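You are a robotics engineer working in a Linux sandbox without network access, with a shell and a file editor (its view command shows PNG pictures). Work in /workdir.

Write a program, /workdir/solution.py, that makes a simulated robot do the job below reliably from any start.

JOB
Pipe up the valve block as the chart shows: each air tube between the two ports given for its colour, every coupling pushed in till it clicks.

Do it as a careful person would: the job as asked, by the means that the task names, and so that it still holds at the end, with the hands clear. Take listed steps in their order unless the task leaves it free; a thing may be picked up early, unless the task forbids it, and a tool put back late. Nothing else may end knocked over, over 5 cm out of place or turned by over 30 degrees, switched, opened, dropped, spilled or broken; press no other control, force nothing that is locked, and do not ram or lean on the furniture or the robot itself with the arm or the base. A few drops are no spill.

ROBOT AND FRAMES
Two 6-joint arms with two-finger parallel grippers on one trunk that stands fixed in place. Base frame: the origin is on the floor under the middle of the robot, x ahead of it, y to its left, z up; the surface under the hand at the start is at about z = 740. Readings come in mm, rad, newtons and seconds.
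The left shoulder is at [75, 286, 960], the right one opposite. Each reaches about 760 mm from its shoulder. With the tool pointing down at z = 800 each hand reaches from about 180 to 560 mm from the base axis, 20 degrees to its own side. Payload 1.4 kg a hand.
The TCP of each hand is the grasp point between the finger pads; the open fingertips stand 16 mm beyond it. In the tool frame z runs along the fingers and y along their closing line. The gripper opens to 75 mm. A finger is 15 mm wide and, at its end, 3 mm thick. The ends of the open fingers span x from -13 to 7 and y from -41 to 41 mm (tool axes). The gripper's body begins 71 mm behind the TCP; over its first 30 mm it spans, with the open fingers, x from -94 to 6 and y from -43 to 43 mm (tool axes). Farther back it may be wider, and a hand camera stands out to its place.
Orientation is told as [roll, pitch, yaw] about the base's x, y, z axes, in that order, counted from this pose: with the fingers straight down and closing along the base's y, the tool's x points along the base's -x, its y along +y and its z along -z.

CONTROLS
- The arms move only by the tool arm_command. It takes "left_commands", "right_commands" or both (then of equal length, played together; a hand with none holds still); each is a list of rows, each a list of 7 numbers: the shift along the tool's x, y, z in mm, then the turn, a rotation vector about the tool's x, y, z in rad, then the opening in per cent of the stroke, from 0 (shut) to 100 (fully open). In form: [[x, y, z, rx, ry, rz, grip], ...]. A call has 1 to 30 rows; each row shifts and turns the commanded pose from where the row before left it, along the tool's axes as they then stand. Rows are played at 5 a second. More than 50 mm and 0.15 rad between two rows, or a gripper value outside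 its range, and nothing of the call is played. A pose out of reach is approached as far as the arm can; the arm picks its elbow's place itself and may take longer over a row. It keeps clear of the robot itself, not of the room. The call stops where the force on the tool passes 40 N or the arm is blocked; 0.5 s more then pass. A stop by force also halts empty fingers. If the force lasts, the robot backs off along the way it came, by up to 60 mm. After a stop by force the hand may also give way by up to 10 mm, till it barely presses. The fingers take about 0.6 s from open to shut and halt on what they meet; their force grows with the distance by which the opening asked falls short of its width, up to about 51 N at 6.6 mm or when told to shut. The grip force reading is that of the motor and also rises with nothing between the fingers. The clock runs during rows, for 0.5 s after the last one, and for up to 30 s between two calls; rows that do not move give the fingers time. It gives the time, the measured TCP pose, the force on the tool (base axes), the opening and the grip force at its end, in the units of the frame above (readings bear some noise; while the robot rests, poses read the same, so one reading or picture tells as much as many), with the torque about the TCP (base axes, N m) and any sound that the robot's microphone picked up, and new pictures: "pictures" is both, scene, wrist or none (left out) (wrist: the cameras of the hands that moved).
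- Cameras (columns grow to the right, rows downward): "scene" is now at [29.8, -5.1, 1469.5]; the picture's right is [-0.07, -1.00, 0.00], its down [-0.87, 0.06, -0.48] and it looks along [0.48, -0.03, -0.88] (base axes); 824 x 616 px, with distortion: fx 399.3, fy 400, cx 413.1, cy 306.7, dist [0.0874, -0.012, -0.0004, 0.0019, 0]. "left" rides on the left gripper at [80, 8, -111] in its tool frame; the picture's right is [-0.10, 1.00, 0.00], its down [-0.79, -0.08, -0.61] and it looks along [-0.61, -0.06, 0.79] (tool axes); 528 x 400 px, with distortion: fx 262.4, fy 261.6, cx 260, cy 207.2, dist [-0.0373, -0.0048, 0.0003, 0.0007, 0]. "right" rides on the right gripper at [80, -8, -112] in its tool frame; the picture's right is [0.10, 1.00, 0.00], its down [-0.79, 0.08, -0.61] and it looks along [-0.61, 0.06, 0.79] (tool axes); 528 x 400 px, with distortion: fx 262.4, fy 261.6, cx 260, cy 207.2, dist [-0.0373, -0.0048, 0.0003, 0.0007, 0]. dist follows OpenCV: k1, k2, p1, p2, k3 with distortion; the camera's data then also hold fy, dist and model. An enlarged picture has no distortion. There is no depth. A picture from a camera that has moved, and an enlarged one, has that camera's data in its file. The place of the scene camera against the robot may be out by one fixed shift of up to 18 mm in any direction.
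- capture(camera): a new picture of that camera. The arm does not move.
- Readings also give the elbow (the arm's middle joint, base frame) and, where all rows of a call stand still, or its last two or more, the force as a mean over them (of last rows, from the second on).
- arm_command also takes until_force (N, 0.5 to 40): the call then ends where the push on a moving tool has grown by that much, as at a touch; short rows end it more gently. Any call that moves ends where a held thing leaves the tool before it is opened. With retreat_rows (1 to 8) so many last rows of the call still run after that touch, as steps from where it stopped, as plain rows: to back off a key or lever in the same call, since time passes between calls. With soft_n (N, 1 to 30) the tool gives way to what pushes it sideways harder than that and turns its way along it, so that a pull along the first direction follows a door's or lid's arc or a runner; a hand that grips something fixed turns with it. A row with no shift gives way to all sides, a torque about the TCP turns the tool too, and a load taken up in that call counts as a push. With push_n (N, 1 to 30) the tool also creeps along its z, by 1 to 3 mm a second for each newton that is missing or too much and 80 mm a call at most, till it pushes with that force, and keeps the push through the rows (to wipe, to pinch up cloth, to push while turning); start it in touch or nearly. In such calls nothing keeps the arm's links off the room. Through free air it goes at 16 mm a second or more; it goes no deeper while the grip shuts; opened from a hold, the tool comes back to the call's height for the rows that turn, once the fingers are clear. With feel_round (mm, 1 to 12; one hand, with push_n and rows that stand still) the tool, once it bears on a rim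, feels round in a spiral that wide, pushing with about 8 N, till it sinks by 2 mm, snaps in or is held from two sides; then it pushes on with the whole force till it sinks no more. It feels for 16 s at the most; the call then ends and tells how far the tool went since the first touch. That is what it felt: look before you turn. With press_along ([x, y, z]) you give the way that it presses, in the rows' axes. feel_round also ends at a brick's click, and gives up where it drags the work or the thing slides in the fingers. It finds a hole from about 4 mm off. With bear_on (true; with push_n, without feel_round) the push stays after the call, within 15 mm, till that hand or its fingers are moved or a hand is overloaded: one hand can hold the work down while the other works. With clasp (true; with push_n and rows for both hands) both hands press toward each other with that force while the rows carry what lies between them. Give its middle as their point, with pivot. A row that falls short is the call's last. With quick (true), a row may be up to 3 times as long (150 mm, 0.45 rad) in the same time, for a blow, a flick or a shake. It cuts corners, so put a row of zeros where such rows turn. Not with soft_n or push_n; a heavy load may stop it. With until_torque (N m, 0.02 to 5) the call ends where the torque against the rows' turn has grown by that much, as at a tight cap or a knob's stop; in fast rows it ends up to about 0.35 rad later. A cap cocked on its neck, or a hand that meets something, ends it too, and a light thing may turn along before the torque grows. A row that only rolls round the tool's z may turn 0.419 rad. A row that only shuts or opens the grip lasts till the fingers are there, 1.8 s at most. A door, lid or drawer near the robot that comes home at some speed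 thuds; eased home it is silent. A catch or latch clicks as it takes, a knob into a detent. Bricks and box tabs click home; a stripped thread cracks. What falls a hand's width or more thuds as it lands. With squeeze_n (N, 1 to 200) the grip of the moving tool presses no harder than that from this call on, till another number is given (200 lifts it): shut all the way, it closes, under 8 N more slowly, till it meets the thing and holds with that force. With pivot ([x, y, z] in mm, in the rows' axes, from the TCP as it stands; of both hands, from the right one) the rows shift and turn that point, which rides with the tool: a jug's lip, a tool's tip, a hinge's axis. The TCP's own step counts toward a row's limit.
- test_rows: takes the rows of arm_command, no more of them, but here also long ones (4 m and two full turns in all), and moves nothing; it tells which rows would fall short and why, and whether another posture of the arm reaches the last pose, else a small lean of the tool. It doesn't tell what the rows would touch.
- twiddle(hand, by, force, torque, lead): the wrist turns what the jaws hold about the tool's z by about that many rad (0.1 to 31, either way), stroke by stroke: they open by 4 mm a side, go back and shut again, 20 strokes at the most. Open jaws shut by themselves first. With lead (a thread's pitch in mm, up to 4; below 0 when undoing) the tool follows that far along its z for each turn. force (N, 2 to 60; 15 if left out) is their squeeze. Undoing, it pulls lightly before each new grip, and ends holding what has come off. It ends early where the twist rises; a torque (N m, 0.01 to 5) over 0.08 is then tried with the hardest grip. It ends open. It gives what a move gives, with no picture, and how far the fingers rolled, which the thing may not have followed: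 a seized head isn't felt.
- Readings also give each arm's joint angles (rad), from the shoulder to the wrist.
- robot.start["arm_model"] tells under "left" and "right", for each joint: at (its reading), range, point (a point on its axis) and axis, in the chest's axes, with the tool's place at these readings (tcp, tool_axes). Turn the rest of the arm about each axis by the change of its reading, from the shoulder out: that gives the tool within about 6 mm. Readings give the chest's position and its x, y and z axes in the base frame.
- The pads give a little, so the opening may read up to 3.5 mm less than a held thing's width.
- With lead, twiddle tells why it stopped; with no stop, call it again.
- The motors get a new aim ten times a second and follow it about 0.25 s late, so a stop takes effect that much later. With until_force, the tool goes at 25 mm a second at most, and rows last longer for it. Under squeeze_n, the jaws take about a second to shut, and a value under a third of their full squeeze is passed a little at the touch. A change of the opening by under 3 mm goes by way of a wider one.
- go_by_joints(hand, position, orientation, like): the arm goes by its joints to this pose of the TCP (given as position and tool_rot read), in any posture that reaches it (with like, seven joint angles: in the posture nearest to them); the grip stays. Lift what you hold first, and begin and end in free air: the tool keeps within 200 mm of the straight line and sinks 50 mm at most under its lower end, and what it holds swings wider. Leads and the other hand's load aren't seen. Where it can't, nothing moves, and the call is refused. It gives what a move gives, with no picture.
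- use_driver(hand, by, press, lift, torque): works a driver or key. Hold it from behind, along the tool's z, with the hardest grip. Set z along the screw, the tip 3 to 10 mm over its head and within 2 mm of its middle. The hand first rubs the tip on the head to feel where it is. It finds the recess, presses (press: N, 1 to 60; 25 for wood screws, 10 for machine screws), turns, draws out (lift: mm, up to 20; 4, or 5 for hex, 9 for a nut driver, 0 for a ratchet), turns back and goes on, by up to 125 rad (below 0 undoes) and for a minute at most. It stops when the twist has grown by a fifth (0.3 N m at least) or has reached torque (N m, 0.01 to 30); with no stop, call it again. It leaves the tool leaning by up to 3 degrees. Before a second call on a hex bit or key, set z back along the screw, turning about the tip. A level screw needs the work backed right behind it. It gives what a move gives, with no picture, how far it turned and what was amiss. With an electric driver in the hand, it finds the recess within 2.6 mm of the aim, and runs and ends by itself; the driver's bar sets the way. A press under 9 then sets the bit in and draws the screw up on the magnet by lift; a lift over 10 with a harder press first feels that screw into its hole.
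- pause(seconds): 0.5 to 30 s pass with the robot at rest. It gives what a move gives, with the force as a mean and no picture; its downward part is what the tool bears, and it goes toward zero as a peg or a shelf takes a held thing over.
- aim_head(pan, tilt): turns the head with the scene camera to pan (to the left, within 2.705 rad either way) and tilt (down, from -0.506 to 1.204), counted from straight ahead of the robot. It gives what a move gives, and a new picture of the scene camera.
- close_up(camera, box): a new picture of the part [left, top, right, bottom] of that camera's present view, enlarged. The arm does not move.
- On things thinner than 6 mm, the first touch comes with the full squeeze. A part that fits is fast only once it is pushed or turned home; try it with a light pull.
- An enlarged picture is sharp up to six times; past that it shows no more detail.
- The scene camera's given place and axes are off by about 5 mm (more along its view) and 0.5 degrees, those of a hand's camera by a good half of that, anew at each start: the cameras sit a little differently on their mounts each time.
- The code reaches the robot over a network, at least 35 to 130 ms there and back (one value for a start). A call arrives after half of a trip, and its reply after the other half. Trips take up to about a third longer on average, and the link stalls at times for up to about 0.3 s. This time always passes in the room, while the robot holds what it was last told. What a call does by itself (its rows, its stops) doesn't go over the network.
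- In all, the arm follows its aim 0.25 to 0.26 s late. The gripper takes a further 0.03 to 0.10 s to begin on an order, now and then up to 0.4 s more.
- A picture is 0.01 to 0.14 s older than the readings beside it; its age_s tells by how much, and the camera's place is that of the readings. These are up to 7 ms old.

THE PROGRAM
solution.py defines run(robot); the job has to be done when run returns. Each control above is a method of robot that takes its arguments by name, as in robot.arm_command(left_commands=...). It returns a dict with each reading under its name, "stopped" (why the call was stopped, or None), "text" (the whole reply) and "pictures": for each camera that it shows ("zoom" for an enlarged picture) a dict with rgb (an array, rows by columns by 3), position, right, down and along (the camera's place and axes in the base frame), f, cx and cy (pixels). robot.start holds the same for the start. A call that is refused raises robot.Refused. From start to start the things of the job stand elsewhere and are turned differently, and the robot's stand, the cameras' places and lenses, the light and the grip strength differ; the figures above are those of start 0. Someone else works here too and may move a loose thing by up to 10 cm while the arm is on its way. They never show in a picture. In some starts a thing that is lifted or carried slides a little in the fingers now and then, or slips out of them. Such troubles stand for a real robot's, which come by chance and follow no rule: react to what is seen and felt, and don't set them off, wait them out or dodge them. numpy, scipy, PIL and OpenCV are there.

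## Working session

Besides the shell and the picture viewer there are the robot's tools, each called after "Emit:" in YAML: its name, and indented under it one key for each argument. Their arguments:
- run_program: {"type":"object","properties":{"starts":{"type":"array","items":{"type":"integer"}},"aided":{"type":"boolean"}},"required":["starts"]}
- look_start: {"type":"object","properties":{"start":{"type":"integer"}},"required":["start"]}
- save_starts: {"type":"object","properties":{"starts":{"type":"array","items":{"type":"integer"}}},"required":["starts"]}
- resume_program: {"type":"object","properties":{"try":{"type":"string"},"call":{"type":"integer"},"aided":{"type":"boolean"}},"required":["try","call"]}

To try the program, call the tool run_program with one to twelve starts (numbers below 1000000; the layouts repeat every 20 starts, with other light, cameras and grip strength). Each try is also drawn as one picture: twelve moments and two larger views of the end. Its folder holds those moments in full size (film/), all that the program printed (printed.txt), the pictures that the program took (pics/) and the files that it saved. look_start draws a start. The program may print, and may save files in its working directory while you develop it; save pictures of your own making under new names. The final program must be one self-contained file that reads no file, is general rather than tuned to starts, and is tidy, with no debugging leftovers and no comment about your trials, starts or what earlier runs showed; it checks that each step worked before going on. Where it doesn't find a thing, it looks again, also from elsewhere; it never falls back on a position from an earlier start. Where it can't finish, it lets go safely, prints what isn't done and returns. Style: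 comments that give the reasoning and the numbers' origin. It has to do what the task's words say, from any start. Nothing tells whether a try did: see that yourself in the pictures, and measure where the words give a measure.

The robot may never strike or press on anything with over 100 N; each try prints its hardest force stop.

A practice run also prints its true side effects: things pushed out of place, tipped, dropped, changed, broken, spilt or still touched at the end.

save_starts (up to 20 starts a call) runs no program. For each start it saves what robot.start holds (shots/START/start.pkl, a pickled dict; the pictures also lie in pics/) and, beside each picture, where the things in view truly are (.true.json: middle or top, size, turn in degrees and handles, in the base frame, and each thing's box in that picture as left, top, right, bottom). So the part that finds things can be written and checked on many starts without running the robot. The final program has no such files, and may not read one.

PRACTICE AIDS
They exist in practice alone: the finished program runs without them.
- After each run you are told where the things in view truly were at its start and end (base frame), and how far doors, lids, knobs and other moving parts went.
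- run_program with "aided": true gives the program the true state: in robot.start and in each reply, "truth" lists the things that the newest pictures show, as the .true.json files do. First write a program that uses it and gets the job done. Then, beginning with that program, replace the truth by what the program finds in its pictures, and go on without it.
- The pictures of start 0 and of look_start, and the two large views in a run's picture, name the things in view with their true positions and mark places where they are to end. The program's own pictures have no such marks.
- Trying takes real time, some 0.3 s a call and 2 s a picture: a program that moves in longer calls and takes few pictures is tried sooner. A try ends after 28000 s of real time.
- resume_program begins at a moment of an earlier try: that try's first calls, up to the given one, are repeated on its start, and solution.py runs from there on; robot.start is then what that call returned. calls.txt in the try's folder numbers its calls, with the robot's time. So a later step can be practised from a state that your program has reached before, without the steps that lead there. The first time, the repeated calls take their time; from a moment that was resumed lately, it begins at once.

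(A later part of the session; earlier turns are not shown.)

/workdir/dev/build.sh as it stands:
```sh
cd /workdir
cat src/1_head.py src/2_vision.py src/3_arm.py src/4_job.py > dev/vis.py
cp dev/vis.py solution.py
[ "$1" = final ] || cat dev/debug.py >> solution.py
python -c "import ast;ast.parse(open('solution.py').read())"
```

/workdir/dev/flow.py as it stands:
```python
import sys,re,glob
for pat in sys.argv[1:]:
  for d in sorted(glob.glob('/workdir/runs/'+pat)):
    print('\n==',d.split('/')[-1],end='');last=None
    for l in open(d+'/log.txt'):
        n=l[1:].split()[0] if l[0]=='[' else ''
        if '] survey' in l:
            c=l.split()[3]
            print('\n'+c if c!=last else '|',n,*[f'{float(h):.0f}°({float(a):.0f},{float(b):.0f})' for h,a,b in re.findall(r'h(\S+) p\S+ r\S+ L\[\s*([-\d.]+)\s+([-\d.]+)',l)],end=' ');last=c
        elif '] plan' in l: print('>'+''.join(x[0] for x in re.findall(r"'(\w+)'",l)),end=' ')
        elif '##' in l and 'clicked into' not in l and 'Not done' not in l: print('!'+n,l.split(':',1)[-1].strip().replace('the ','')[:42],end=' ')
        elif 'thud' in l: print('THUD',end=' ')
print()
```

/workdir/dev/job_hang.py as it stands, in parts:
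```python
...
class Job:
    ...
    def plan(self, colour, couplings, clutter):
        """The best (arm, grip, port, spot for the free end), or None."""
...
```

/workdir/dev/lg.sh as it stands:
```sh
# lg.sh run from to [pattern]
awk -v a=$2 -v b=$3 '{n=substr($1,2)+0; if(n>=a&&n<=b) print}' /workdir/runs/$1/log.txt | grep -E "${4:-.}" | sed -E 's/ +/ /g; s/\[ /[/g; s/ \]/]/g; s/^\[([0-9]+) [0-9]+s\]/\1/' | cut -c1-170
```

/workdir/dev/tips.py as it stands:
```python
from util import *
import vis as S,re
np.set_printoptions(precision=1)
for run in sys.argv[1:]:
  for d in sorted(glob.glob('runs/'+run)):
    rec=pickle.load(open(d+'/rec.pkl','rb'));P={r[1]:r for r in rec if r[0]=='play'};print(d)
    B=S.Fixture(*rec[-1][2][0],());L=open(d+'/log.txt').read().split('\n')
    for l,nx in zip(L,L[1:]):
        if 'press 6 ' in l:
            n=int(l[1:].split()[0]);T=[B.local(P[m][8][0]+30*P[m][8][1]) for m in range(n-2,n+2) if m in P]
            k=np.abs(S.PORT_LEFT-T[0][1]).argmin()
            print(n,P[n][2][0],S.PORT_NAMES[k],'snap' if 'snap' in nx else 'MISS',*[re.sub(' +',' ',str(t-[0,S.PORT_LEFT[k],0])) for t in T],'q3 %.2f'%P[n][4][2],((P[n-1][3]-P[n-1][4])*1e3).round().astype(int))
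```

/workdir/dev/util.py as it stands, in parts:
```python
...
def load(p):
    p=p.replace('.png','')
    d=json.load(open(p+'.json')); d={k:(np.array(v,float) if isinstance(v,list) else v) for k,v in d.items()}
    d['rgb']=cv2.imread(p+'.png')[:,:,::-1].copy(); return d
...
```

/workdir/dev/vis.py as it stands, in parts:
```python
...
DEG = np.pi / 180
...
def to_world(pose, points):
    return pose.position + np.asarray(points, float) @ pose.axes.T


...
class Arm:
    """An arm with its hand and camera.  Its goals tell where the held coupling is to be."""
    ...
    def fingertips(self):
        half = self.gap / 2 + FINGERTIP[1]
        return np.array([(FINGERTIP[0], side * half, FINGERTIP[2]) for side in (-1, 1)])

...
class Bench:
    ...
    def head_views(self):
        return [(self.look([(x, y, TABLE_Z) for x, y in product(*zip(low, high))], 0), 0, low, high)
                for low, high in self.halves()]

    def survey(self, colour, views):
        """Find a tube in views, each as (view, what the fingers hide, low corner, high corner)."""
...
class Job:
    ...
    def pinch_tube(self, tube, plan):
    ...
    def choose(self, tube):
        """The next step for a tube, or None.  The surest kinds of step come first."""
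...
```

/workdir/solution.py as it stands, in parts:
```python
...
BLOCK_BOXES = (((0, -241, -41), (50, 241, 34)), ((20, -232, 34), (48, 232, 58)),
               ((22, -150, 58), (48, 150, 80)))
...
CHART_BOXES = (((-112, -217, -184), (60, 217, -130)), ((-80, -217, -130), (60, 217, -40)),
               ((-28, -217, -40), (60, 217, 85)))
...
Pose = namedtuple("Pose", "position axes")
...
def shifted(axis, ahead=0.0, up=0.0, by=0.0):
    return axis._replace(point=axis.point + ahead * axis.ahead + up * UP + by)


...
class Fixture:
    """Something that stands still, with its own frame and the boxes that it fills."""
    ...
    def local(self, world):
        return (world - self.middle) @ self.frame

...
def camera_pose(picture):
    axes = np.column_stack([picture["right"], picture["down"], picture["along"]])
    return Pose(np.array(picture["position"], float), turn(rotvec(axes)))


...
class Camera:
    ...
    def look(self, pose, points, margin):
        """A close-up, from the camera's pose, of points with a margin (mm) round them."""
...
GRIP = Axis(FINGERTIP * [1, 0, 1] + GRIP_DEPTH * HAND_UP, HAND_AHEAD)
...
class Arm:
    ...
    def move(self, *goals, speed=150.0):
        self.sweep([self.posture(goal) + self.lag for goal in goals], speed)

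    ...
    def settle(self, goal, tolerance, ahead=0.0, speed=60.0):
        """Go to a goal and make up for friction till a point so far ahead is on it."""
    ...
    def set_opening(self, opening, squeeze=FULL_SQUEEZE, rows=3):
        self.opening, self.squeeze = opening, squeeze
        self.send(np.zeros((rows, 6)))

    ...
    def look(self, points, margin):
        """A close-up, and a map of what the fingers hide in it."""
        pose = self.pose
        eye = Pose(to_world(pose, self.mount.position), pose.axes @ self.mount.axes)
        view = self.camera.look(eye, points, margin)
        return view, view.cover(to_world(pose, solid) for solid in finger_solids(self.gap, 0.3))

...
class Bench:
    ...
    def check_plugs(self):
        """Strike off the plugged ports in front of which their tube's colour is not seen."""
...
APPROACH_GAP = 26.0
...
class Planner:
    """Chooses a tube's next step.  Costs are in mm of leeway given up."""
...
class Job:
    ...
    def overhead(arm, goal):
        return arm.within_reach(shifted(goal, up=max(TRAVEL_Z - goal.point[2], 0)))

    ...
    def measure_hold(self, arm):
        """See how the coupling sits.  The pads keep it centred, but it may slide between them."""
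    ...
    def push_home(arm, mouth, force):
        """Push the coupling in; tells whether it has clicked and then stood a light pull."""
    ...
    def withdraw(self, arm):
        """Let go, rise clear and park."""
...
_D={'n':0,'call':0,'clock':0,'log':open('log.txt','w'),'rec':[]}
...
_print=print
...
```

```bash
cd /workdir; python dev/flow.py '032_start8' | cut -c1-700; python dev/flow.py '032_start13'| cut -c1-700; python dev/flow.py '032_start15'| cut -c1-700; python dev/tips.py '032*' | grep MISS; ls runs/032_start13/film; tail -3 runs/032_start13/log.txt
```

```text
== 032_start8
green 34 -104°(-188,277) -111°(-137,273) >Cl | 65 -31°(-106,36) -34°(-76,102) >Pr4 | 100 26°(-73,89) >PlC 
yellow 136 100°(-53,-197) 100°(-102,-206) >Cr | 166 28°(-67,-120) 28°(-91,-69) >Pr3 | 201 -35°(-63,-103) >PrD 
blue 237 -90°(-125,198) -90°(-175,196) >Cl | 267 -56°(-151,186) -66°(-98,222) >Cl | 298 -50°(-125,12) -34°(-67,92) >PlB | 341 -64°(-122,15) >Pl1 !351 coupling sits badly in fingers | 357 -64°(-90,62) >Pl1 
orange 392 124°(82,-281) 126°(130,-253) >Cr !420 tube is not in fingers | 425 132°(149,-262) 115°(96,-284) >Cr !447 tube is not in fingers | 452 130°(161,-264) 126°(101,-288) >Cr !473 tube is not in fingers | 478 130°(162,-265) 126°(102,-289) >Cr !501 tube is not in fingers | 506 133°(167,-266) >Cr | 536 32°(-116,-174) 37°(-63,-213) >Pr6 
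black 574 -85°(-72,181) -81°(-28,186) >Cl | 604 -27°(-98,241) -32°(-66,309) >Pl2 | 644 55°(-78,249) >PlA 
red 679 73°(-158,-332) 73°(-205,-318) >Cr | 709 30°(-87,-262) 28°(-68,-323) >Pr5 | 744 -62°(-79,-255) >PrF 
orange 780 -24°(-62,-198) >PrE 

== 032_start13
green 36 -109°(-170,354) -110°(-122,338) >Cl | 68 -43°(-116,118) -30°(-95,30) >Pr4 | 103 33°(-108,117) >PlC 
yellow 139 77°(-49,-345) 76°(-1,-358) >Cr | 169 31°(-76,-85) 20°(-85,-64) >Pr3 | 206 -28°(-72,-72) >PrD 
blue 240 -111°(-8,277) -110°(-55,294) >Cl | 273 -25°(-69,236) -26°(-89,173) >Pl1 | 309 35°(-64,223) >PlB 
orange 344 110°(-12,-175) 98°(-62,-181) >Cr | 374 23°(-104,-159) 28°(-78,-215) >Pr6 | 408 -32°(-76,-201) >PrE 
black 443 -87°(166,308) -86°(115,306) >Cl | 474 -33°(-80,255) -33°(-107,220) >Pl2 !484 coupling is not in fingers | 489 -33°(-79,256) -30°(-104,216) >Pl2 | 523 68°(-93,178) >PlA !542 coupling is not in fingers | 548 78°(-77,150) >PrA 
red 585 59°(-92,-251) 59°(-134,-225) >Cr | 618 26°(-73,-301) 26°(-96,-239) >Pr5 | 656 -61°(-78,-249) >PrF 

== 032_start15
green 34 -103°(-109,288) -104°(-158,300) >Cl | 65 -25°(-96,35) -27°(-69,102) >Pl4 | 100 28°(-65,89) >PlC 
yellow 133 52°(-48,-225) 53°(-88,-194) >Pr3 | 176 -41°(-31,-183) >PrD 
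blue 212 -63°(-50,267) -62°(-10,294) >Cl | 241 -42°(-119,185) -42°(-78,229) >Pl1 | 275 31°(-74,210) >PlB 
orange 316 62°(56,-334) 61°(100,-360) >Cr | 346 27°(-90,-248) 30°(-73,-286) >Pr6 | 383 -50°(-66,-261) >PrE 
black 422 -90°(40,305) -90°(90,305) >Cl | 453 -28°(-98,242) -27°(-68,284) >Pl2 | 488 59°(-68,242) >PlA 
red 523 -165°(-192,-223) 153°(-157,-69) >Tr | 542 -10°(-85,-241) -126°(-180,-231) >Pl5 | 583 -22°(-92,-195) >PrF 
00_0s.png
01_25s.png
02_60s.png
03_101s.png
04_148s.png
05_210s.png
06_264s.png
07_367s.png
08_504s.png
09_631s.png
10_741s.png
11_840s.png
[687 835s] ## red: clicked into port F
[688 836s]   opening 26.0 26.2 0.0 [ 482.9 -269.4  780.8] h0.3 p-0.0 r-0
[691 840s] check_plugs lost set()
```

```bash
cd /workdir; python dev/ov.py c2 w820 g0.9 032_start13 691 032_start15 616 032_start8 829 032_start11 654
```

```text
(no output)
```

View /tmp/a.png

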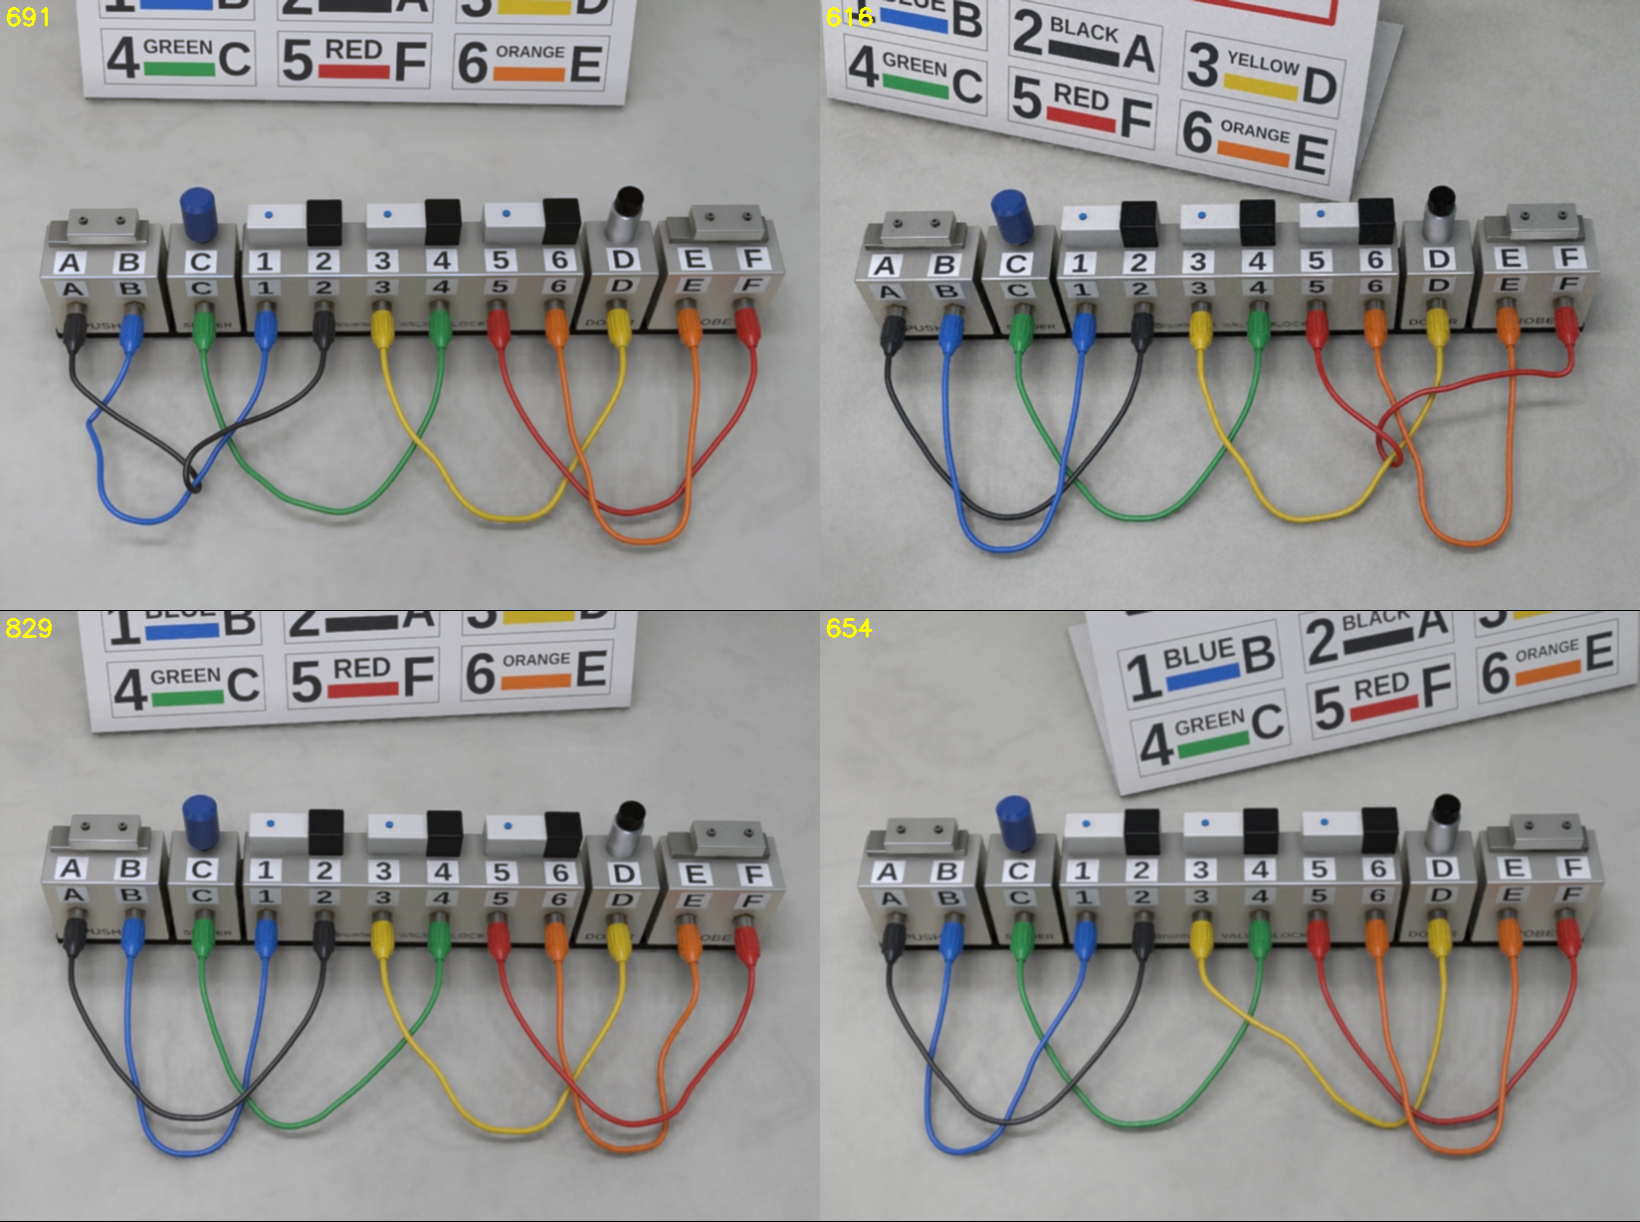

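```bash
cd /workdir; sh dev/lg.sh 032_start13 334 341 | cut -c1-170; sh dev/lg.sh 032_start13 474 490 | cut -c1-170; sh dev/lg.sh 032_start13 523 582 | grep -v -e learn -e ports| cut -c1-170;  python dev/ov.py c3 w560 g0.9 032_start13 343 473 522 534 547 584
```

```text
336 press 6 tip [6.9 0.9 0.7] h0.6 p0.5 r0 F [-7.3, 1.0, 0.8] 12.4
337 HEARD snap STOP None
337 press 22 tip [9.7 -2.3 -0.2] h0.5 p-0.2 r0 F [2.5, -0.2, -2.3] 12.4
338 press -6 tip [7.6 -3.7 -1.8] h-0.0 p-0.9 r-0 F [6.4, -0.3, -0.3] 12.4
339 press -3 tip [10.8 -0.9 -0.1] h0.5 p-0.2 r0 F [-3.2, 1.6, 1.6] 12.4
339 ## blue: clicked into port B
340 opening 26.0 26.2 0.1 [481.3 130.4 781.6] h0.3 p-0.2 r0
474 survey black ['[420.1 206.2 747.] h-32.7 p-0.0 r0 L[-79.6 255.4]', '[392.6 170.7 747.] h-32.7 p0.0 r0 L[-107.3 220.1]'] 3213
474 plan ('Plugging', 'left', '[392.6 170.7 747.] h-32.7 p0.0 r0 t40', '2') 0.4s
476 sight [396.4 163.2 742.1] h-31.0 p1.1 r0 d [7.3 -4.3 -4.9] [0.45, 0.85, 0.84]
477 settle 1 [0.8 -1.3 0.7] lag [3 10 -6 3 1 0]
478 sight [391.2 167. 746.3] h-32.1 p-0.7 r0 d [-6.3 0.5 4.3] [0.75, 0.84]
481 settle 3 [0.7 0.3 -0.7] lag [0 6 -2 -2 -2 -4]
483 opening 0.0 12.4 51.9 [392. 166.5 746.9] h-32.3 p-0.8 r0
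484 ## black: the coupling is not in the fingers
485 opening 26.0 25.9 0.0 [390.6 167.6 803.4] h-32.2 p-1.0 r-0
489 survey black ['[420.3 206.3 747.] h-33.1 p-0.0 r0 L[-79.4 255.5]', '[395.4 167.1 747.] h-29.7 p0.0 r0 L[-104.5 216.5]'] 3224
489 plan ('Plugging', 'left', '[420.3 206.3 747.] h-33.1 p-0.0 r0 t40', '2') 0.3s
523 survey black ['[407.1 128.8 747.] h67.5 p-0.0 r0 L[-93.2 178.1]'] 3116
523 plan ('Plugging', 'left', '[407.1 128.8 747.] h67.5 p-0.0 r7 t40', 'A') 0.0s
525 sight [405.5 137.9 744.8] h65.8 p-0.4 r7 d [7.8 4.9 -2.2] [0.45, 0.78]
528 settle 3 [1.4 -0.5 -1.] lag [1 6 0 17 -14 -4]
529 sight [402.8 129.7 746.4] h67.8 p1.2 r7 d [-8.6 -0.9 1.5] [0.61, 0.66]
538 settle 9 [-1. 0. -0.1] lag [4 17 9 28 -42 -8]
541 opening 0.0 12.4 48.5 [406.5 129.2 748.5] h67.6 p1.8 r6
542 ## black: the coupling is not in the fingers
543 put down 2.2 [424.7 166.3 750.1] h68.0 p-2.9 r-3
544 opening 26.0 26.2 1.0 [417.1 171.1 747.] h68.1 p-2.7 r-2
548 survey black ['[423.6 101.4 747.] h77.5 p-0.1 r0 L[-76.8 150.5]'] 3119
548 plan ('Plugging', 'right', '[423.6 101.4 747.] h77.5 p-0.1 r0 t40', 'A') 0.1s
550 sight [424.1 109.7 746.8] h77.1 p0.6 r0 d [8.2 1.4 -0.2] [0.59, 0.52, 0.75]
551 settle 1 [1.3 1.5 0.7] lag [2 14 -9 -3 2 3]
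552 sight [421.4 99.2 746.4] h73.5 p-2.6 r0 d [-10.8 0.3 -0.3] [0.55, 0.62]
555 settle 3 [1.2 -0.2 -0.1] lag [-4 24 -16 33 4 7]
557 opening 0.0 12.4 51.9 [422. 99.2 746.5] h73.4 p-2.9 r0
559 held [6.4 -0.2 1.6] yaw,pitch [1. 2.8] tip [6.4 0.4 3.1] 0.75
565 settle 3 [0.1 -0.6 -1.2] lag [-4 25 -33 4 -7 1]
566 held [6.4 -0.1 1.6] yaw,pitch [1. 2.6] tip [6.4 0.4 3.] 0.73
568 settle 1 [1.2 1.2 -0.3] lag [-4 25 -33 4 -7 1]
569 held [7.1 0. 1.4] yaw,pitch [0.5 2.6] tip [7.1 0.3 2.8] 0.73
577 press 6 tip [6.9 -1.3 1.1] h0.3 p0.6 r14 F [-2.4, 4.1, 0.9] 12.4
578 HEARD snap STOP None
578 press 22 tip [8.1 1.2 -0.1] h0.4 p0.3 r14 F [-2.3, -4.3, -0.6] 12.4
579 press -6 tip [4.2 4.3 -0.8] h1.2 p-0.3 r14 F [4.5, 1.6, 1.1] 12.4
580 press -3 tip [9.7 0.2 0.5] h0.5 p0.4 r14 F [0.5, 2.4, 0.8] 12.4
580 ## black: clicked into port A
581 opening 26.0 26.2 0.1 [479. 170.7 779.2] h0.5 p0.4 r14
```

View /tmp/a.png

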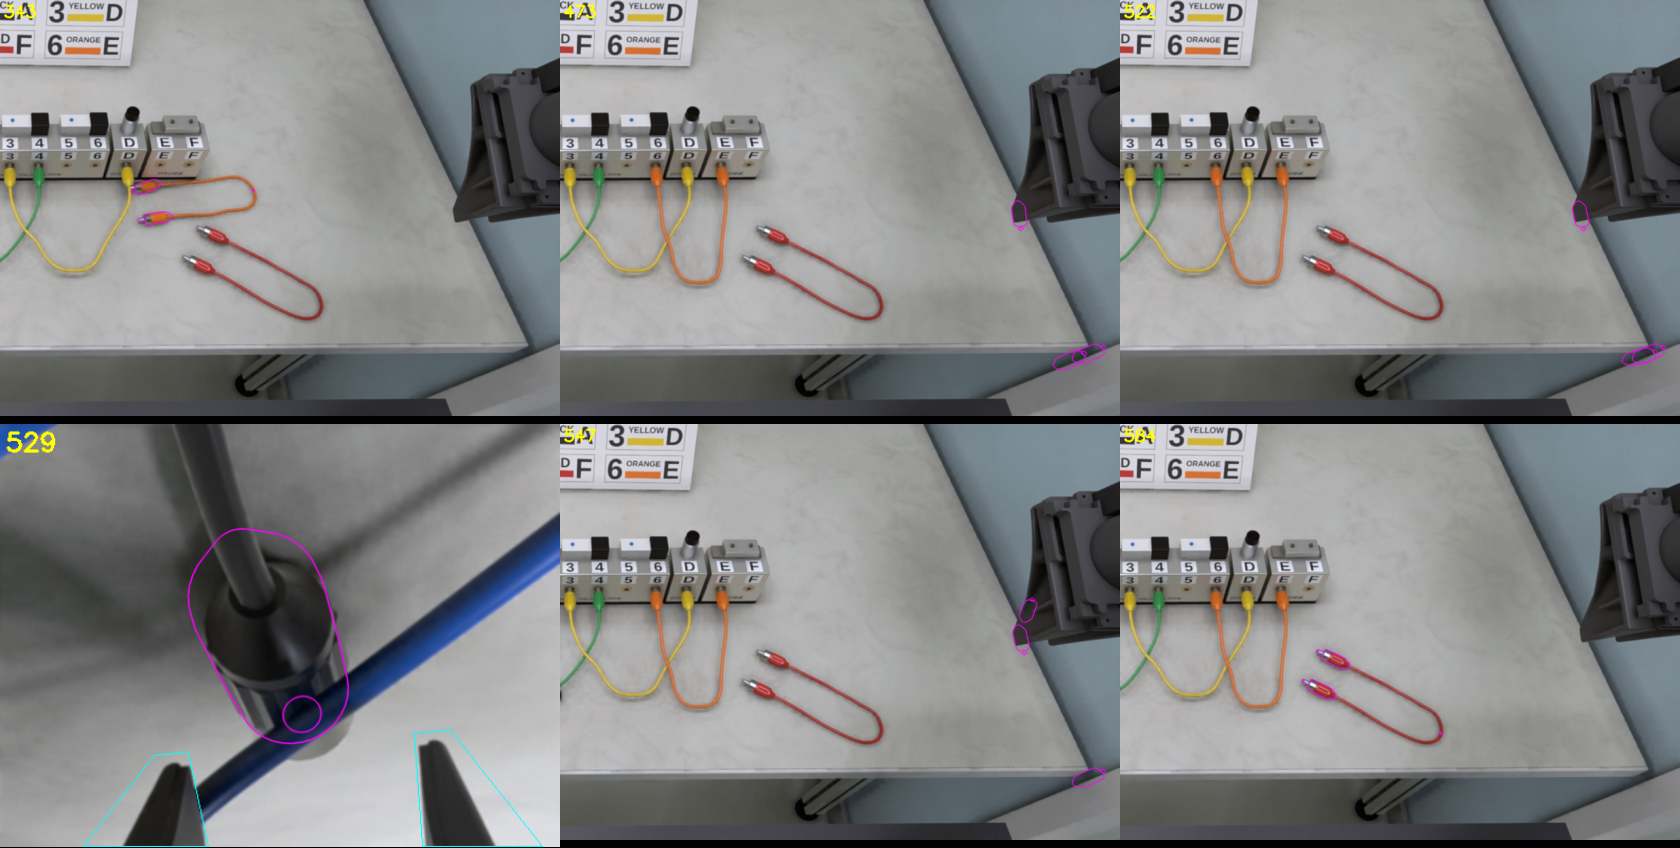

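```bash
cd /workdir; cat > dev/mkresume.py <<'E'
# usage: mkresume.py RUN body.py  -> solution.py that restores the bench and arms' state of that run's end
import sys,pickle,numpy as np,os
rec=pickle.load(open(f'runs/{sys.argv[1]}/rec.pkl','rb'))[-1]
os.system('sh dev/build.sh')
st=dict(fx=[(m.tolist(),float(h)) for m,h in rec[2]],wanted=rec[3],arms=[(s.tolist(),m[0].tolist(),m[1].tolist()) for s,m in rec[4]])
import re
e=[l for l in open(f'runs/{sys.argv[1]}/log.txt') if '] block' in l][0];st['eye']=[float(x) for x in re.findall(r'\[([^\]]*)\]',e)[2].split()]
open('solution.py','a').write(f'''
_S={st!r}
def _restore(j):
    b=j.bench;_D['job']=b;b.block=j.block=Fixture(*_S['fx'][0],BLOCK_BOXES);b.chart=Fixture(*_S['fx'][1],CHART_BOXES);b.wanted=_S['wanted'];j.planner=Planner(b,j.arms)
    b.eye_error=np.array(_S['eye']);b.eye=camera_pose(b.robot.capture(camera="scene")["pictures"]["scene"])
    for a,(s,p,x) in zip(j.arms,_S['arms']):
        a.misreading.state=np.array(s);a.misreading.covariance*=0.1;a.mount=Pose(np.array(p),np.array(x));a.opening=APPROACH_GAP
'''+open(sys.argv[2]).read())
E
cat > /tmp/body.py <<'E'
def _work(j):
    _restore(j);j.bench.plugged=set(range(12));arm=j.arms[0];_D['colour']='blue'
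    for port in (1,3):
        arm.held=GRIP
        mouth=j.planner.mouth(arm,port);seat=shifted(mouth,8)
        arm.move(j.overhead(arm,shifted(seat,-30)),shifted(seat,-10,40))
        arm.settle(shifted(seat,-3,15),1.5)
        arm.look(seat.point,30)
        arm.settle(seat,1.0)
        arm.set_opening(0.0);j.measure_hold(arm);arm.clicked=False
        _print(port,j.block.local(shifted(arm.place,30).point),j.push_home(arm,mouth,22),j.block.local(shifted(arm.place,30).point))
        j.withdraw(arm)
    j.bench.check_plugs()
Job.work=_work
E
python dev/mkresume.py 032_start13 /tmp/body.py
```

```text
(no output)
```

Emit:
resume_program:
  try: "032_start13"
  call: 690

```text
start 13: the program ran to its end; ended at 881 s after 30 calls; force stops 0; side effects: none; picture: runs/033_start13/film.png
truly, at the start (base frame, mm): blue air tube middle [481.0, 314.0, 743.0]; blue coupling middle [427.0, 237.0, 747.0], turned 160.0 degrees; blue coupling middle [474.0, 220.0, 747.0], turned 160.0 degrees; black air tube middle [623.0, 342.0, 743.0]; black coupling middle [601.0, 251.0, 747.0], turned -178.0 degrees; black coupling middle [651.0, 253.0, 747.0], turned -178.0 degrees; yellow air tube middle [439.0, -478.0, 743.0]; yellow coupling middle [439.0, -383.0, 747.0], turned -15.0 degrees; yellow coupling middle [487.0, -397.0, 747.0], turned -15.0 degrees; green air tube middle [365.0, 374.0, 743.0]; green coupling middle [312.0, 296.0, 747.0], turned 161.0 degrees; green coupling middle [359.0, 280.0, 747.0], turned 161.0 degrees; red air tube middle [329.0, -354.0, 743.0]; red coupling middle [356.0, -264.0, 747.0], turned -32.0 degrees; red coupling middle [398.0, -290.0, 747.0], turned -32.0 degrees; orange air tube middle [459.0, -304.0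, 743.0]
truly, at the end (base frame, mm): blue air tube middle [392.0, 111.0, 773.0]; blue coupling middle [473.0, 49.0, 782.0], turned -90.0 degrees; blue coupling middle [473.0, 136.0, 782.0], turned -90.0 degrees; black air tube middle [403.0, 93.0, 774.0]; black coupling middle [473.0, 174.0, 782.0], turned -89.0 degrees; black coupling middle [473.0, 11.0, 782.0], turned -91.0 degrees; yellow air tube middle [391.0, -103.0, 767.0]; yellow coupling middle [473.0, -27.0, 782.0], turned -90.0 degrees; yellow coupling middle [473.0, -182.0, 782.0], turned -90.0 degrees; green air tube middle [392.0, 11.0, 767.0]; green coupling middle [473.0, -65.0, 782.0], turned -90.0 degrees; green coupling middle [473.0, 89.0, 782.0], turned -89.0 degrees; red air tube middle [393.0, -183.0, 767.0]; red coupling middle [473.0, -103.0, 782.0], turned -90.0 degrees; red coupling middle [473.0, -266.0, 782.0], turned -90.0 degrees; orange air tube middle [384.0, -184.0, 767.0]
1 [  7.2 181.6  -1.3] False [  9.9 182.2  -1.2]
3 [10.  94.6 -0.4] False [ 9.9 95.1 -0.3]
plugged 12 cpu 4
```

```bash
cd /workdir; sh dev/lg.sh 032_start8 392 532 | grep -v -e learn -e ports -e survey -e settle| cut -c1-190; sh dev/lg.sh 031_start3 362 420 | grep -v -e learn -e ports -e survey -e settle| cut -c1-190;  python dev/ov.py c4 w420 g0.9 032_start8 390 395 407 436 463 490 517 351
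```

```text
392 plan ('Carrying', 'right', '[669.2 -425.6 742.] h-6.4 p0.0 r0 t42', 'tips L[-47.8 -195.8 147.5] [284.1 -318.1 768.] h-65.2 p-0.0 r0') 0.5s
394 tube shift [0. -2.4 0.] 1.0 273
407 touch -0.9 [1.2 0.3 3.4] 7
409 tube shift [6. -3.6 0.] 0.97 215
416 touch -0.4 [0.7 0.2 4.6] 5
417 opening 8.0 8.1 0.0 [680.2 -431.8 746.1] h-6.2 p0.9 r-0
419 opening 0.0 0.0 45.9 [680.9 -433.2 745.6] h-6.4 p1.0 r-0
420 opening 0.0 0.0 46.2 [681. -433.3 745.6] h-6.4 p1.0 r-0
420 ## orange: the tube is not in the fingers
421 opening 26.0 26.0 0.0 [682.6 -431.5 745.7] h-6.1 p1.4 r0
425 plan ('Carrying', 'right', '[673.2 -430.8 742.] h-5.7 p0.0 r0 t42', 'tips L[-47.8 -195.8 139.6] [288.6 -308.5 768.] h-67.6 p-0.0 r0') 0.4s
427 tube shift [0. -2.4 0.] 1.0 281
434 touch -1.0 [0.9 -0.5 3.2] 6
436 tube shift [6. -1.2 0.] 1.0 246
443 touch -0.6 [1.2 -1. 4.5] 5
444 opening 8.0 8.1 0.3 [683.7 -435.8 745.9] h-5.9 p0.9 r-0
446 opening 0.0 0.0 45.5 [686.4 -435.5 746.2] h-5.9 p1.2 r0
447 opening 0.0 0.0 45.9 [687.3 -435.4 745.7] h-5.8 p1.4 r0
447 ## orange: the tube is not in the fingers
448 opening 26.0 25.9 0.1 [688.3 -432.3 745.7] h-5.4 p1.8 r0
452 plan ('Carrying', 'right', '[680. -433.3 742.] h-4.3 p0.0 r0 t42', 'tips L[-47.8 -195.8 137.6] [286.5 -297.1 768.] h-71.6 p-0.0 r0') 0.5s
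454 tube shift [2.4 -4.8 0.] 0.97 293
460 touch -0.2 [1.7 -0.4 4.] 5
462 tube shift [1.2 2.4 0.] 1.0 222
469 touch -0.8 [0.1 0.7 3.5] 5
470 opening 8.0 7.9 0.0 [685.7 -436.1 745.5] h-4.6 p-0.0 r-0
472 opening 0.0 0.0 57.2 [688.2 -436.6 745.6] h-4.7 p0.8 r-0
473 opening 0.0 0.0 57.2 [688.2 -436.6 745.6] h-4.7 p0.8 r-0
473 ## orange: the tube is not in the fingers
474 opening 26.0 26.0 0.1 [690.7 -437.3 745.6] h-4.7 p1.4 r-0
478 plan ('Carrying', 'right', '[686.8 -432.9 742.] h-7.8 p0.0 r0 t42', 'tips L[-47.8 -195.8 139.9] [286.5 -304. 768.] h-69.3 p-0.0 r0') 0.6s
480 tube shift [0. -2.4 0.] 1.0 273
485 touch 0.3 [0.5 1.5 4.5] 4
487 tube shift [3.6 -1.2 0.] 0.97 229
497 touch -0.6 [0.6 -0.7 3.3] 6
498 opening 8.0 7.9 0.0 [694.4 -438.4 747.7] h-7.7 p1.5 r-0
500 opening 0.0 0.5 57.9 [695.2 -437.2 745.9] h-7.3 p1.4 r-0
501 opening 0.0 0.5 58.9 [695.2 -437.2 745.8] h-7.3 p1.4 r-0
501 ## orange: the tube is not in the fingers
502 opening 26.0 25.4 0.1 [696.2 -434.8 745.7] h-7.0 p1.6 r0
506 plan ('Carrying', 'right', '[652.6 -428.8 742.] h-13.0 p0.0 r0 t35', 'tips L[-47.8 -195.8 154.2] [281.9 -329.1 768.] h-62.3 p-0.0 r0') 0.6s
508 tube shift [0. -2.4 0.] 1.0 285
515 touch 0.1 [3. -0.3 3.8] 5
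517 tube shift [3.6 -4.8 0.] 1.0 253
523 touch -0.5 [1.8 -1.2 3.] 5
524 opening 8.0 7.2 0.0 [659.8 -438.7 745.6] h-13.1 p1.0 r-0
526 opening 0.0 2.3 25.3 [660.9 -438.9 745.3] h-13.2 p1.0 r-0
527 opening 0.0 2.3 25.0 [660.9 -438.9 745.3] h-13.2 p1.0 r-0
532 opening 26.0 26.1 0.2 [285.3 -327.2 768.3] h-62.3 p0.2 r0
362 plan ('Carrying', 'right', '[654.1 -413. 742.] h-7.0 p0.0 r0 t28', 'tips L[-47.8 -195.8 158.4] [281.9 -340.6 768.] h-61.0 p-0.0 r0') 0.5s
364 tube shift [-4.8 2.4 0.] 0.99 218
372 touch -3.5 [1.5 -0.3 -0.4] 6
374 tube shift [1.2 0. 0.] 1.0 183
381 touch -3.5 [-0.2 0.1 3.] 5
382 opening 8.0 8.3 0.0 [655.1 -411.1 741.8] h-7.0 p0.4 r-0
384 opening 0.0 0.0 42.2 [656. -410.5 741.2] h-7.1 p0.3 r-0
385 opening 0.0 0.0 42.0 [656. -410.5 741.2] h-7.1 p0.3 r-0
385 ## orange: the tube is not in the fingers
386 opening 26.0 25.9 0.1 [656.7 -413.9 741.3] h-7.3 p0.6 r-1
390 plan ('Carrying', 'right', '[656.7 -413.8 742.] h-7.4 p0.0 r0 t28', 'tips L[-47.8 -195.8 157.8] [281.9 -339.3 768.] h-61.3 p-0.0 r0') 0.5s
392 tube shift [-7.2 0. 0.] 0.98 211
403 touch -3.6 [2.7 0. -0.4] 7
405 tube shift [3.6 3.6 0.] 1.0 172
412 touch -2.6 [1.6 -0.1 4.1] 5
413 opening 8.0 7.9 0.1 [659.3 -411.3 741.9] h-7.5 p0.7 r-0
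415 opening 0.0 3.6 6.5 [660.9 -411.9 741.6] h-7.5 p1.0 r-0
416 opening 0.0 3.2 10.2 [661. -411.5 741.5] h-7.5 p1.0 r-0
```

View /tmp/a.png

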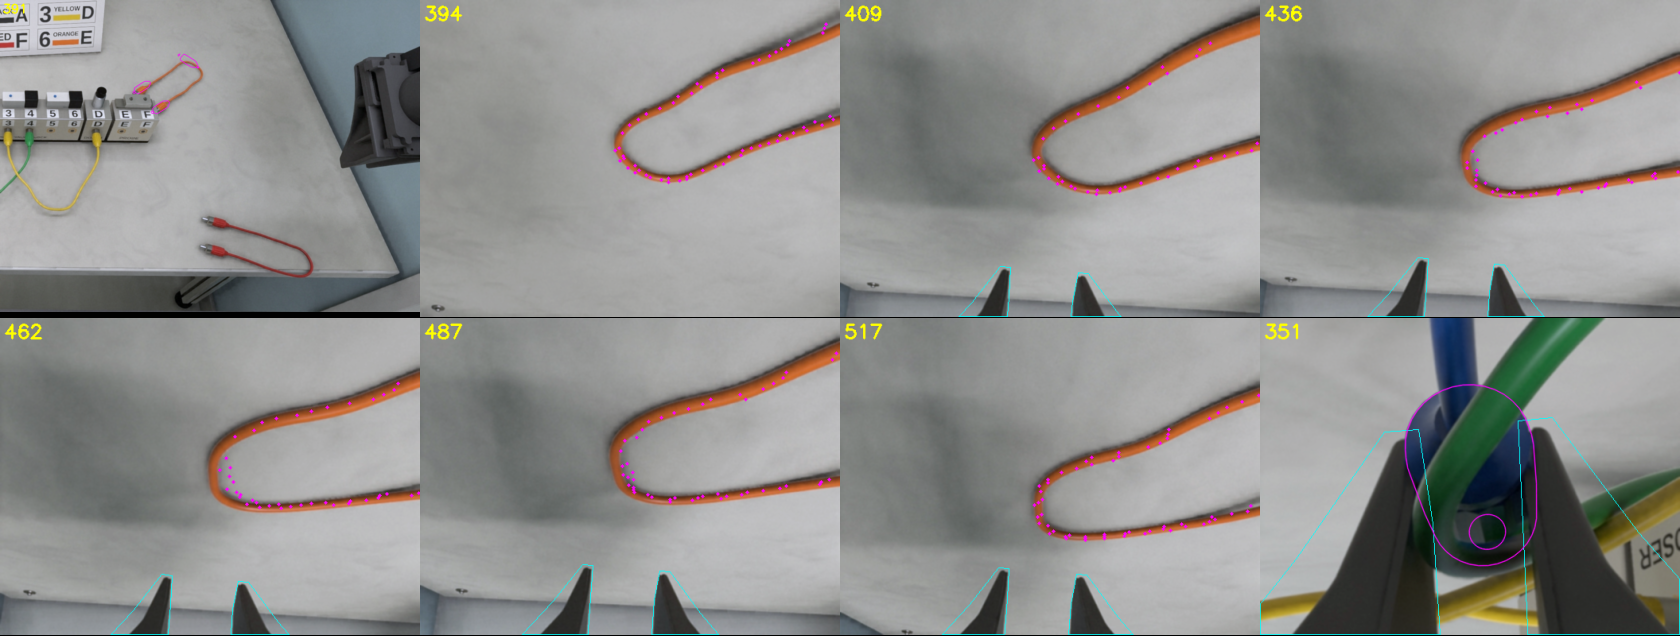

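```bash
cd /workdir; cat > /tmp/body.py <<'E'
_so=Arm.set_opening
def _so2(a,o,**k):
    if o==8.0: a.look(to_world(a.pose,a.fingertips()),14)
    _so(a,o,**k)
    if o<10 and k.get('squeeze')!=12: a.look(to_world(a.pose,a.fingertips()),14)
Arm.set_opening=_so2
def _work(j):
    _restore(j);j.bench.plugged={1,2,3,5,6,9}
    for k in range(3):
        tube=j.bench.survey('orange',j.bench.head_views());plan=j.choose(tube)
        j.pinch_tube(tube,plan);_print(plan.arm.gap,_D['call'])
        j.withdraw(plan.arm)
Job.work=_work
E
python dev/mkresume.py 032_start8 /tmp/body.py
```

```text
(no output)
```

Emit:
resume_program:
  try: "032_start8"
  call: 390

```text
start 8: the program ran to its end; ended at 576 s after 91 calls; force stops 0; side effects: none; picture: runs/034_start8/film.png
truly, at the start (base frame, mm): blue air tube middle [334.0, 233.0, 743.0]; blue coupling middle [311.0, 141.0, 747.0], turned -179.0 degrees; blue coupling middle [361.0, 143.0, 747.0], turned -179.0 degrees; black air tube middle [430.0, 218.0, 743.0]; black coupling middle [415.0, 125.0, 747.0], turned -174.0 degrees; black coupling middle [464.0, 131.0, 747.0], turned -174.0 degrees; yellow air tube middle [421.0, -326.0, 743.0]; yellow coupling middle [381.0, -241.0, 747.0], turned 9.0 degrees; yellow coupling middle [431.0, -233.0, 747.0], turned 9.0 degrees; green air tube middle [331.0, 309.0, 744.0]; green coupling middle [297.0, 221.0, 747.0], turned 175.0 degrees; green coupling middle [347.0, 217.0, 747.0], turned 175.0 degrees; red air tube middle [278.0, -447.0, 743.0]; red coupling middle [282.0, -353.0, 747.0], turned -17.0 degrees; red coupling middle [330.0, -368.0, 747.0], turned -17.0 degrees; orange air tube middle [637.0, -375.0, 743.0]
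truly, at the end (base frame, mm): blue air tube middle [386.0, 94.0, 763.0]; blue coupling middle [473.0, 49.0, 782.0], turned -90.0 degrees; blue coupling middle [473.0, 136.0, 782.0], turned -90.0 degrees; black air tube middle [430.0, 218.0, 743.0]; black coupling middle [415.0, 125.0, 747.0], turned -174.0 degrees; black coupling middle [464.0, 131.0, 747.0], turned -174.0 degrees; yellow air tube middle [390.0, -104.0, 773.0]; yellow coupling middle [473.0, -27.0, 782.0], turned -90.0 degrees; yellow coupling middle [473.0, -182.0, 782.0], turned -90.0 degrees; green air tube middle [391.0, 18.0, 770.0]; green coupling middle [473.0, -65.0, 782.0], turned -92.0 degrees; green coupling middle [473.0, 90.0, 782.0], turned -90.0 degrees; red air tube middle [278.0, -447.0, 743.0]; red coupling middle [282.0, -353.0, 747.0], turned -17.0 degrees; red coupling middle [330.0, -368.0, 747.0], turned -17.0 degrees; orange air tube middle [648.0, -380.0, 743.0]
3.2 30
3.2 59
0.0 88
Not done: the black tube is not in port A.
Not done: the black tube is not in port 2.
Not done: the red tube is not in port 5.
Not done: the red tube is not in port F.
Not done: the orange tube is not in port 6.
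Not done: the orange tube is not in port E.
plugged 6 cpu 6
```

```bash
cd /workdir; sh dev/lg.sh 034_start8 0 100 | grep -e plan -e touch -e opening | cut -c1-100;  python dev/ov.py c3 w400 g0.9 034_start8 24 26 29 53 55 58 82 84 87
```

```text
6 plan ('Carrying', 'right', '[670.5 -424.9 742.] h-3.9 p0.0 r0 t42', 'tips L[-47.8 -195.8 145.] [28
14 touch -0.2 [-0.2 0.8 4.] 5
23 touch -0.2 [0.7 0.2 4.2] 5
25 opening 8.0 8.5 0.0 [678. -424.9 748.3] h-4.1 p0.8 r-0
28 opening 0.0 3.2 8.2 [681.5 -424.9 746.2] h-4.0 p1.4 r-0
30 opening 0.0 3.2 8.0 [681.4 -424.8 746.] h-4.0 p1.4 r-0
31 opening 26.0 26.3 0.1 [681.9 -425.4 746.3] h-4.1 p1.5 r-0
35 plan ('Carrying', 'right', '[675.4 -425.9 742.] h-10.0 p0.0 r0 t42', 'tips L[-47.8 -195.8 143.6] 
43 touch -0.0 [2. -0.6 4.2] 5
52 touch 1.0 [2.6 -0.9 5.2] 5
54 opening 8.0 8.6 0.1 [687.3 -427.2 746.4] h-10.3 p0.5 r-0
57 opening 0.0 3.2 11.5 [687.8 -427.5 746.] h-10.2 p0.6 r-0
59 opening 0.0 3.2 11.7 [687.8 -427.5 746.] h-10.2 p0.6 r-0
60 opening 26.0 26.1 0.0 [689.5 -427.9 746.] h-10.3 p1.3 r-0
64 plan ('Carrying', 'right', '[672. -429.9 742.] h-4.7 p0.0 r0 t42', 'tips L[-47.8 -195.8 140.3] [2
73 touch 0.2 [1.5 -0.1 4.4] 5
81 touch 0.0 [1.1 0. 4.] 5
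83 opening 8.0 8.3 0.1 [681.8 -431. 746.6] h-4.6 p0.6 r-0
86 opening 0.0 0.0 46.3 [683.8 -430.8 746.2] h-4.5 p0.8 r-0
88 opening 0.0 0.0 46.0 [684. -430.6 746.2] h-4.6 p0.8 r-0
89 opening 26.0 26.0 0.1 [684.4 -433. 746.2] h-4.9 p1.1 r-1
```

View /tmp/a.png

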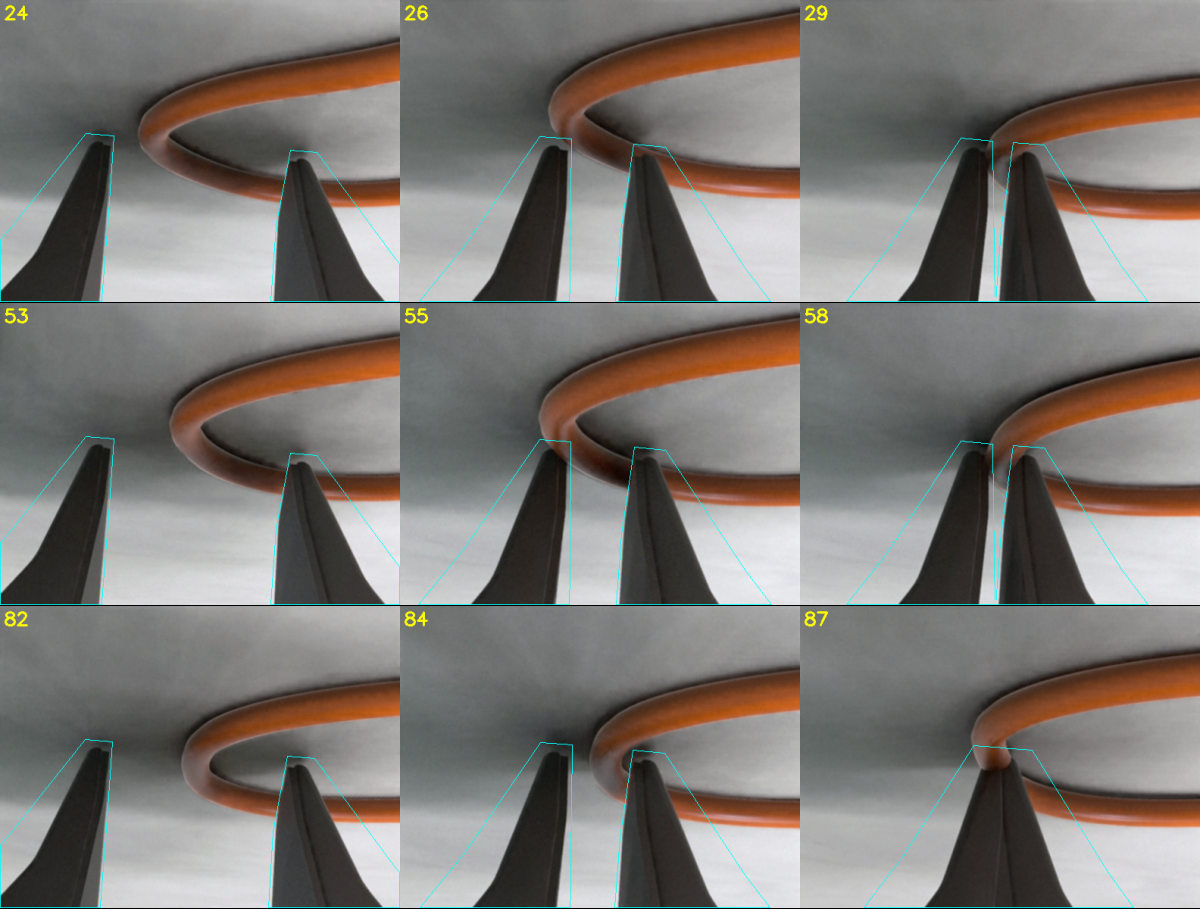

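```bash
cd /workdir; cat > /tmp/body.py <<'E'
_so=Arm.set_opening
_M={'pre':3.2}
def _so2(a,o,**k):
    if k.get('squeeze')==7 and _M['pre']: _so(a,_M['pre'],rows=2);_M['g']=(a.gap,_D['last'][a.side+'_gripper_force'])
    _so(a,o,**k)
Arm.set_opening=_so2
def _work(j):
    _restore(j);j.bench.plugged={1,2,3,5,6,9}
    for k in range(5):
        tube=j.bench.survey('orange',j.bench.head_views());plan=j.choose(tube);a=plan.arm
        _M['pre']=3.2
        j.pinch_tube(tube,plan);out=[(_M['g'],a.gap,_D['last'][a.side+'_gripper_force'])]
        for pre in (3.2,3.2,0,0,3.2,0):
            _M['pre']=pre;_M['g']=None
            a.set_opening(26.0);a.set_opening(8.0,rows=1);a.set_opening(0.0,squeeze=7,rows=7);a.set_opening(0.0,squeeze=12)
            out.append((_M['g'],a.gap,_D['last'][a.side+'_gripper_force']))
        _print(round(np.arcsin(plan.held.ahead[2])/DEG),out)
        j.withdraw(plan.arm)
    j.bench.wanted={}
Job.work=_work
E
python dev/mkresume.py 032_start8 /tmp/body.py
```

```text
(no output)
```

Emit:
resume_program:
  try: "032_start8"
  call: 390

```text
start 8: the program ran to its end; ended at 679 s after 156 calls; force stops 0; side effects: air orange tube is still touched; picture: runs/035_start8/film.png
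truly, at the start (base frame, mm): blue air tube middle [334.0, 233.0, 743.0]; blue coupling middle [311.0, 141.0, 747.0], turned -179.0 degrees; blue coupling middle [361.0, 143.0, 747.0], turned -179.0 degrees; black air tube middle [430.0, 218.0, 743.0]; black coupling middle [415.0, 125.0, 747.0], turned -174.0 degrees; black coupling middle [464.0, 131.0, 747.0], turned -174.0 degrees; yellow air tube middle [421.0, -326.0, 743.0]; yellow coupling middle [381.0, -241.0, 747.0], turned 9.0 degrees; yellow coupling middle [431.0, -233.0, 747.0], turned 9.0 degrees; green air tube middle [331.0, 309.0, 744.0]; green coupling middle [297.0, 221.0, 747.0], turned 175.0 degrees; green coupling middle [347.0, 217.0, 747.0], turned 175.0 degrees; red air tube middle [278.0, -447.0, 743.0]; red coupling middle [282.0, -353.0, 747.0], turned -17.0 degrees; red coupling middle [330.0, -368.0, 747.0], turned -17.0 degrees; orange air tube middle [637.0, -375.0, 743.0]
truly, at the end (base frame, mm): blue air tube middle [386.0, 94.0, 763.0]; blue coupling middle [473.0, 49.0, 782.0], turned -90.0 degrees; blue coupling middle [473.0, 136.0, 782.0], turned -90.0 degrees; black air tube middle [430.0, 218.0, 743.0]; black coupling middle [415.0, 125.0, 747.0], turned -174.0 degrees; black coupling middle [464.0, 131.0, 747.0], turned -174.0 degrees; yellow air tube middle [390.0, -104.0, 773.0]; yellow coupling middle [473.0, -27.0, 782.0], turned -90.0 degrees; yellow coupling middle [473.0, -182.0, 782.0], turned -90.0 degrees; green air tube middle [391.0, 18.0, 770.0]; green coupling middle [473.0, -65.0, 782.0], turned -92.0 degrees; green coupling middle [473.0, 90.0, 782.0], turned -90.0 degrees; red air tube middle [278.0, -447.0, 743.0]; red coupling middle [282.0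, -353.0, 747.0], turned -17.0 degrees; red coupling middle [330.0, -368.0, 747.0], turned -17.0 degrees; orange air tube middle [653.0, -371.0, 744.0]
42 [((3.6, 3.1), 3.2, 7.3), ((3.2, 5.0), 0.0, 42.5), ((3.5, 7.2), 3.0, 13.4), (None, 1.0, 57.4), (None, 0.0, 46.3), ((3.5, 3.9), 0.0, 40.3), (None, 3.2, 7.7)]
21 [((3.6, 2.6), 3.2, 7.3), ((3.5, 5.0), 2.9, 12.9), ((3.5, 4.9), 3.0, 12.5), (None, 3.0, 7.1), (None, 0.7, 58.1), ((3.6, 5.1), 1.0, 56.5), (None, 3.5, 8.9)]
Not done: the right arm stopped: stopped in row 2 (right hand): the held thing left the tool; the commanded pose is now the measured one.
Not done: the black tube is not in port A.
Not done: the black tube is not in port 2.
Not done: the red tube is not in port 5.
Not done: the red tube is not in port F.
Not done: the orange tube is not in port 6.
Not done: the orange tube is not in port E.
plugged 6 cpu 5
```

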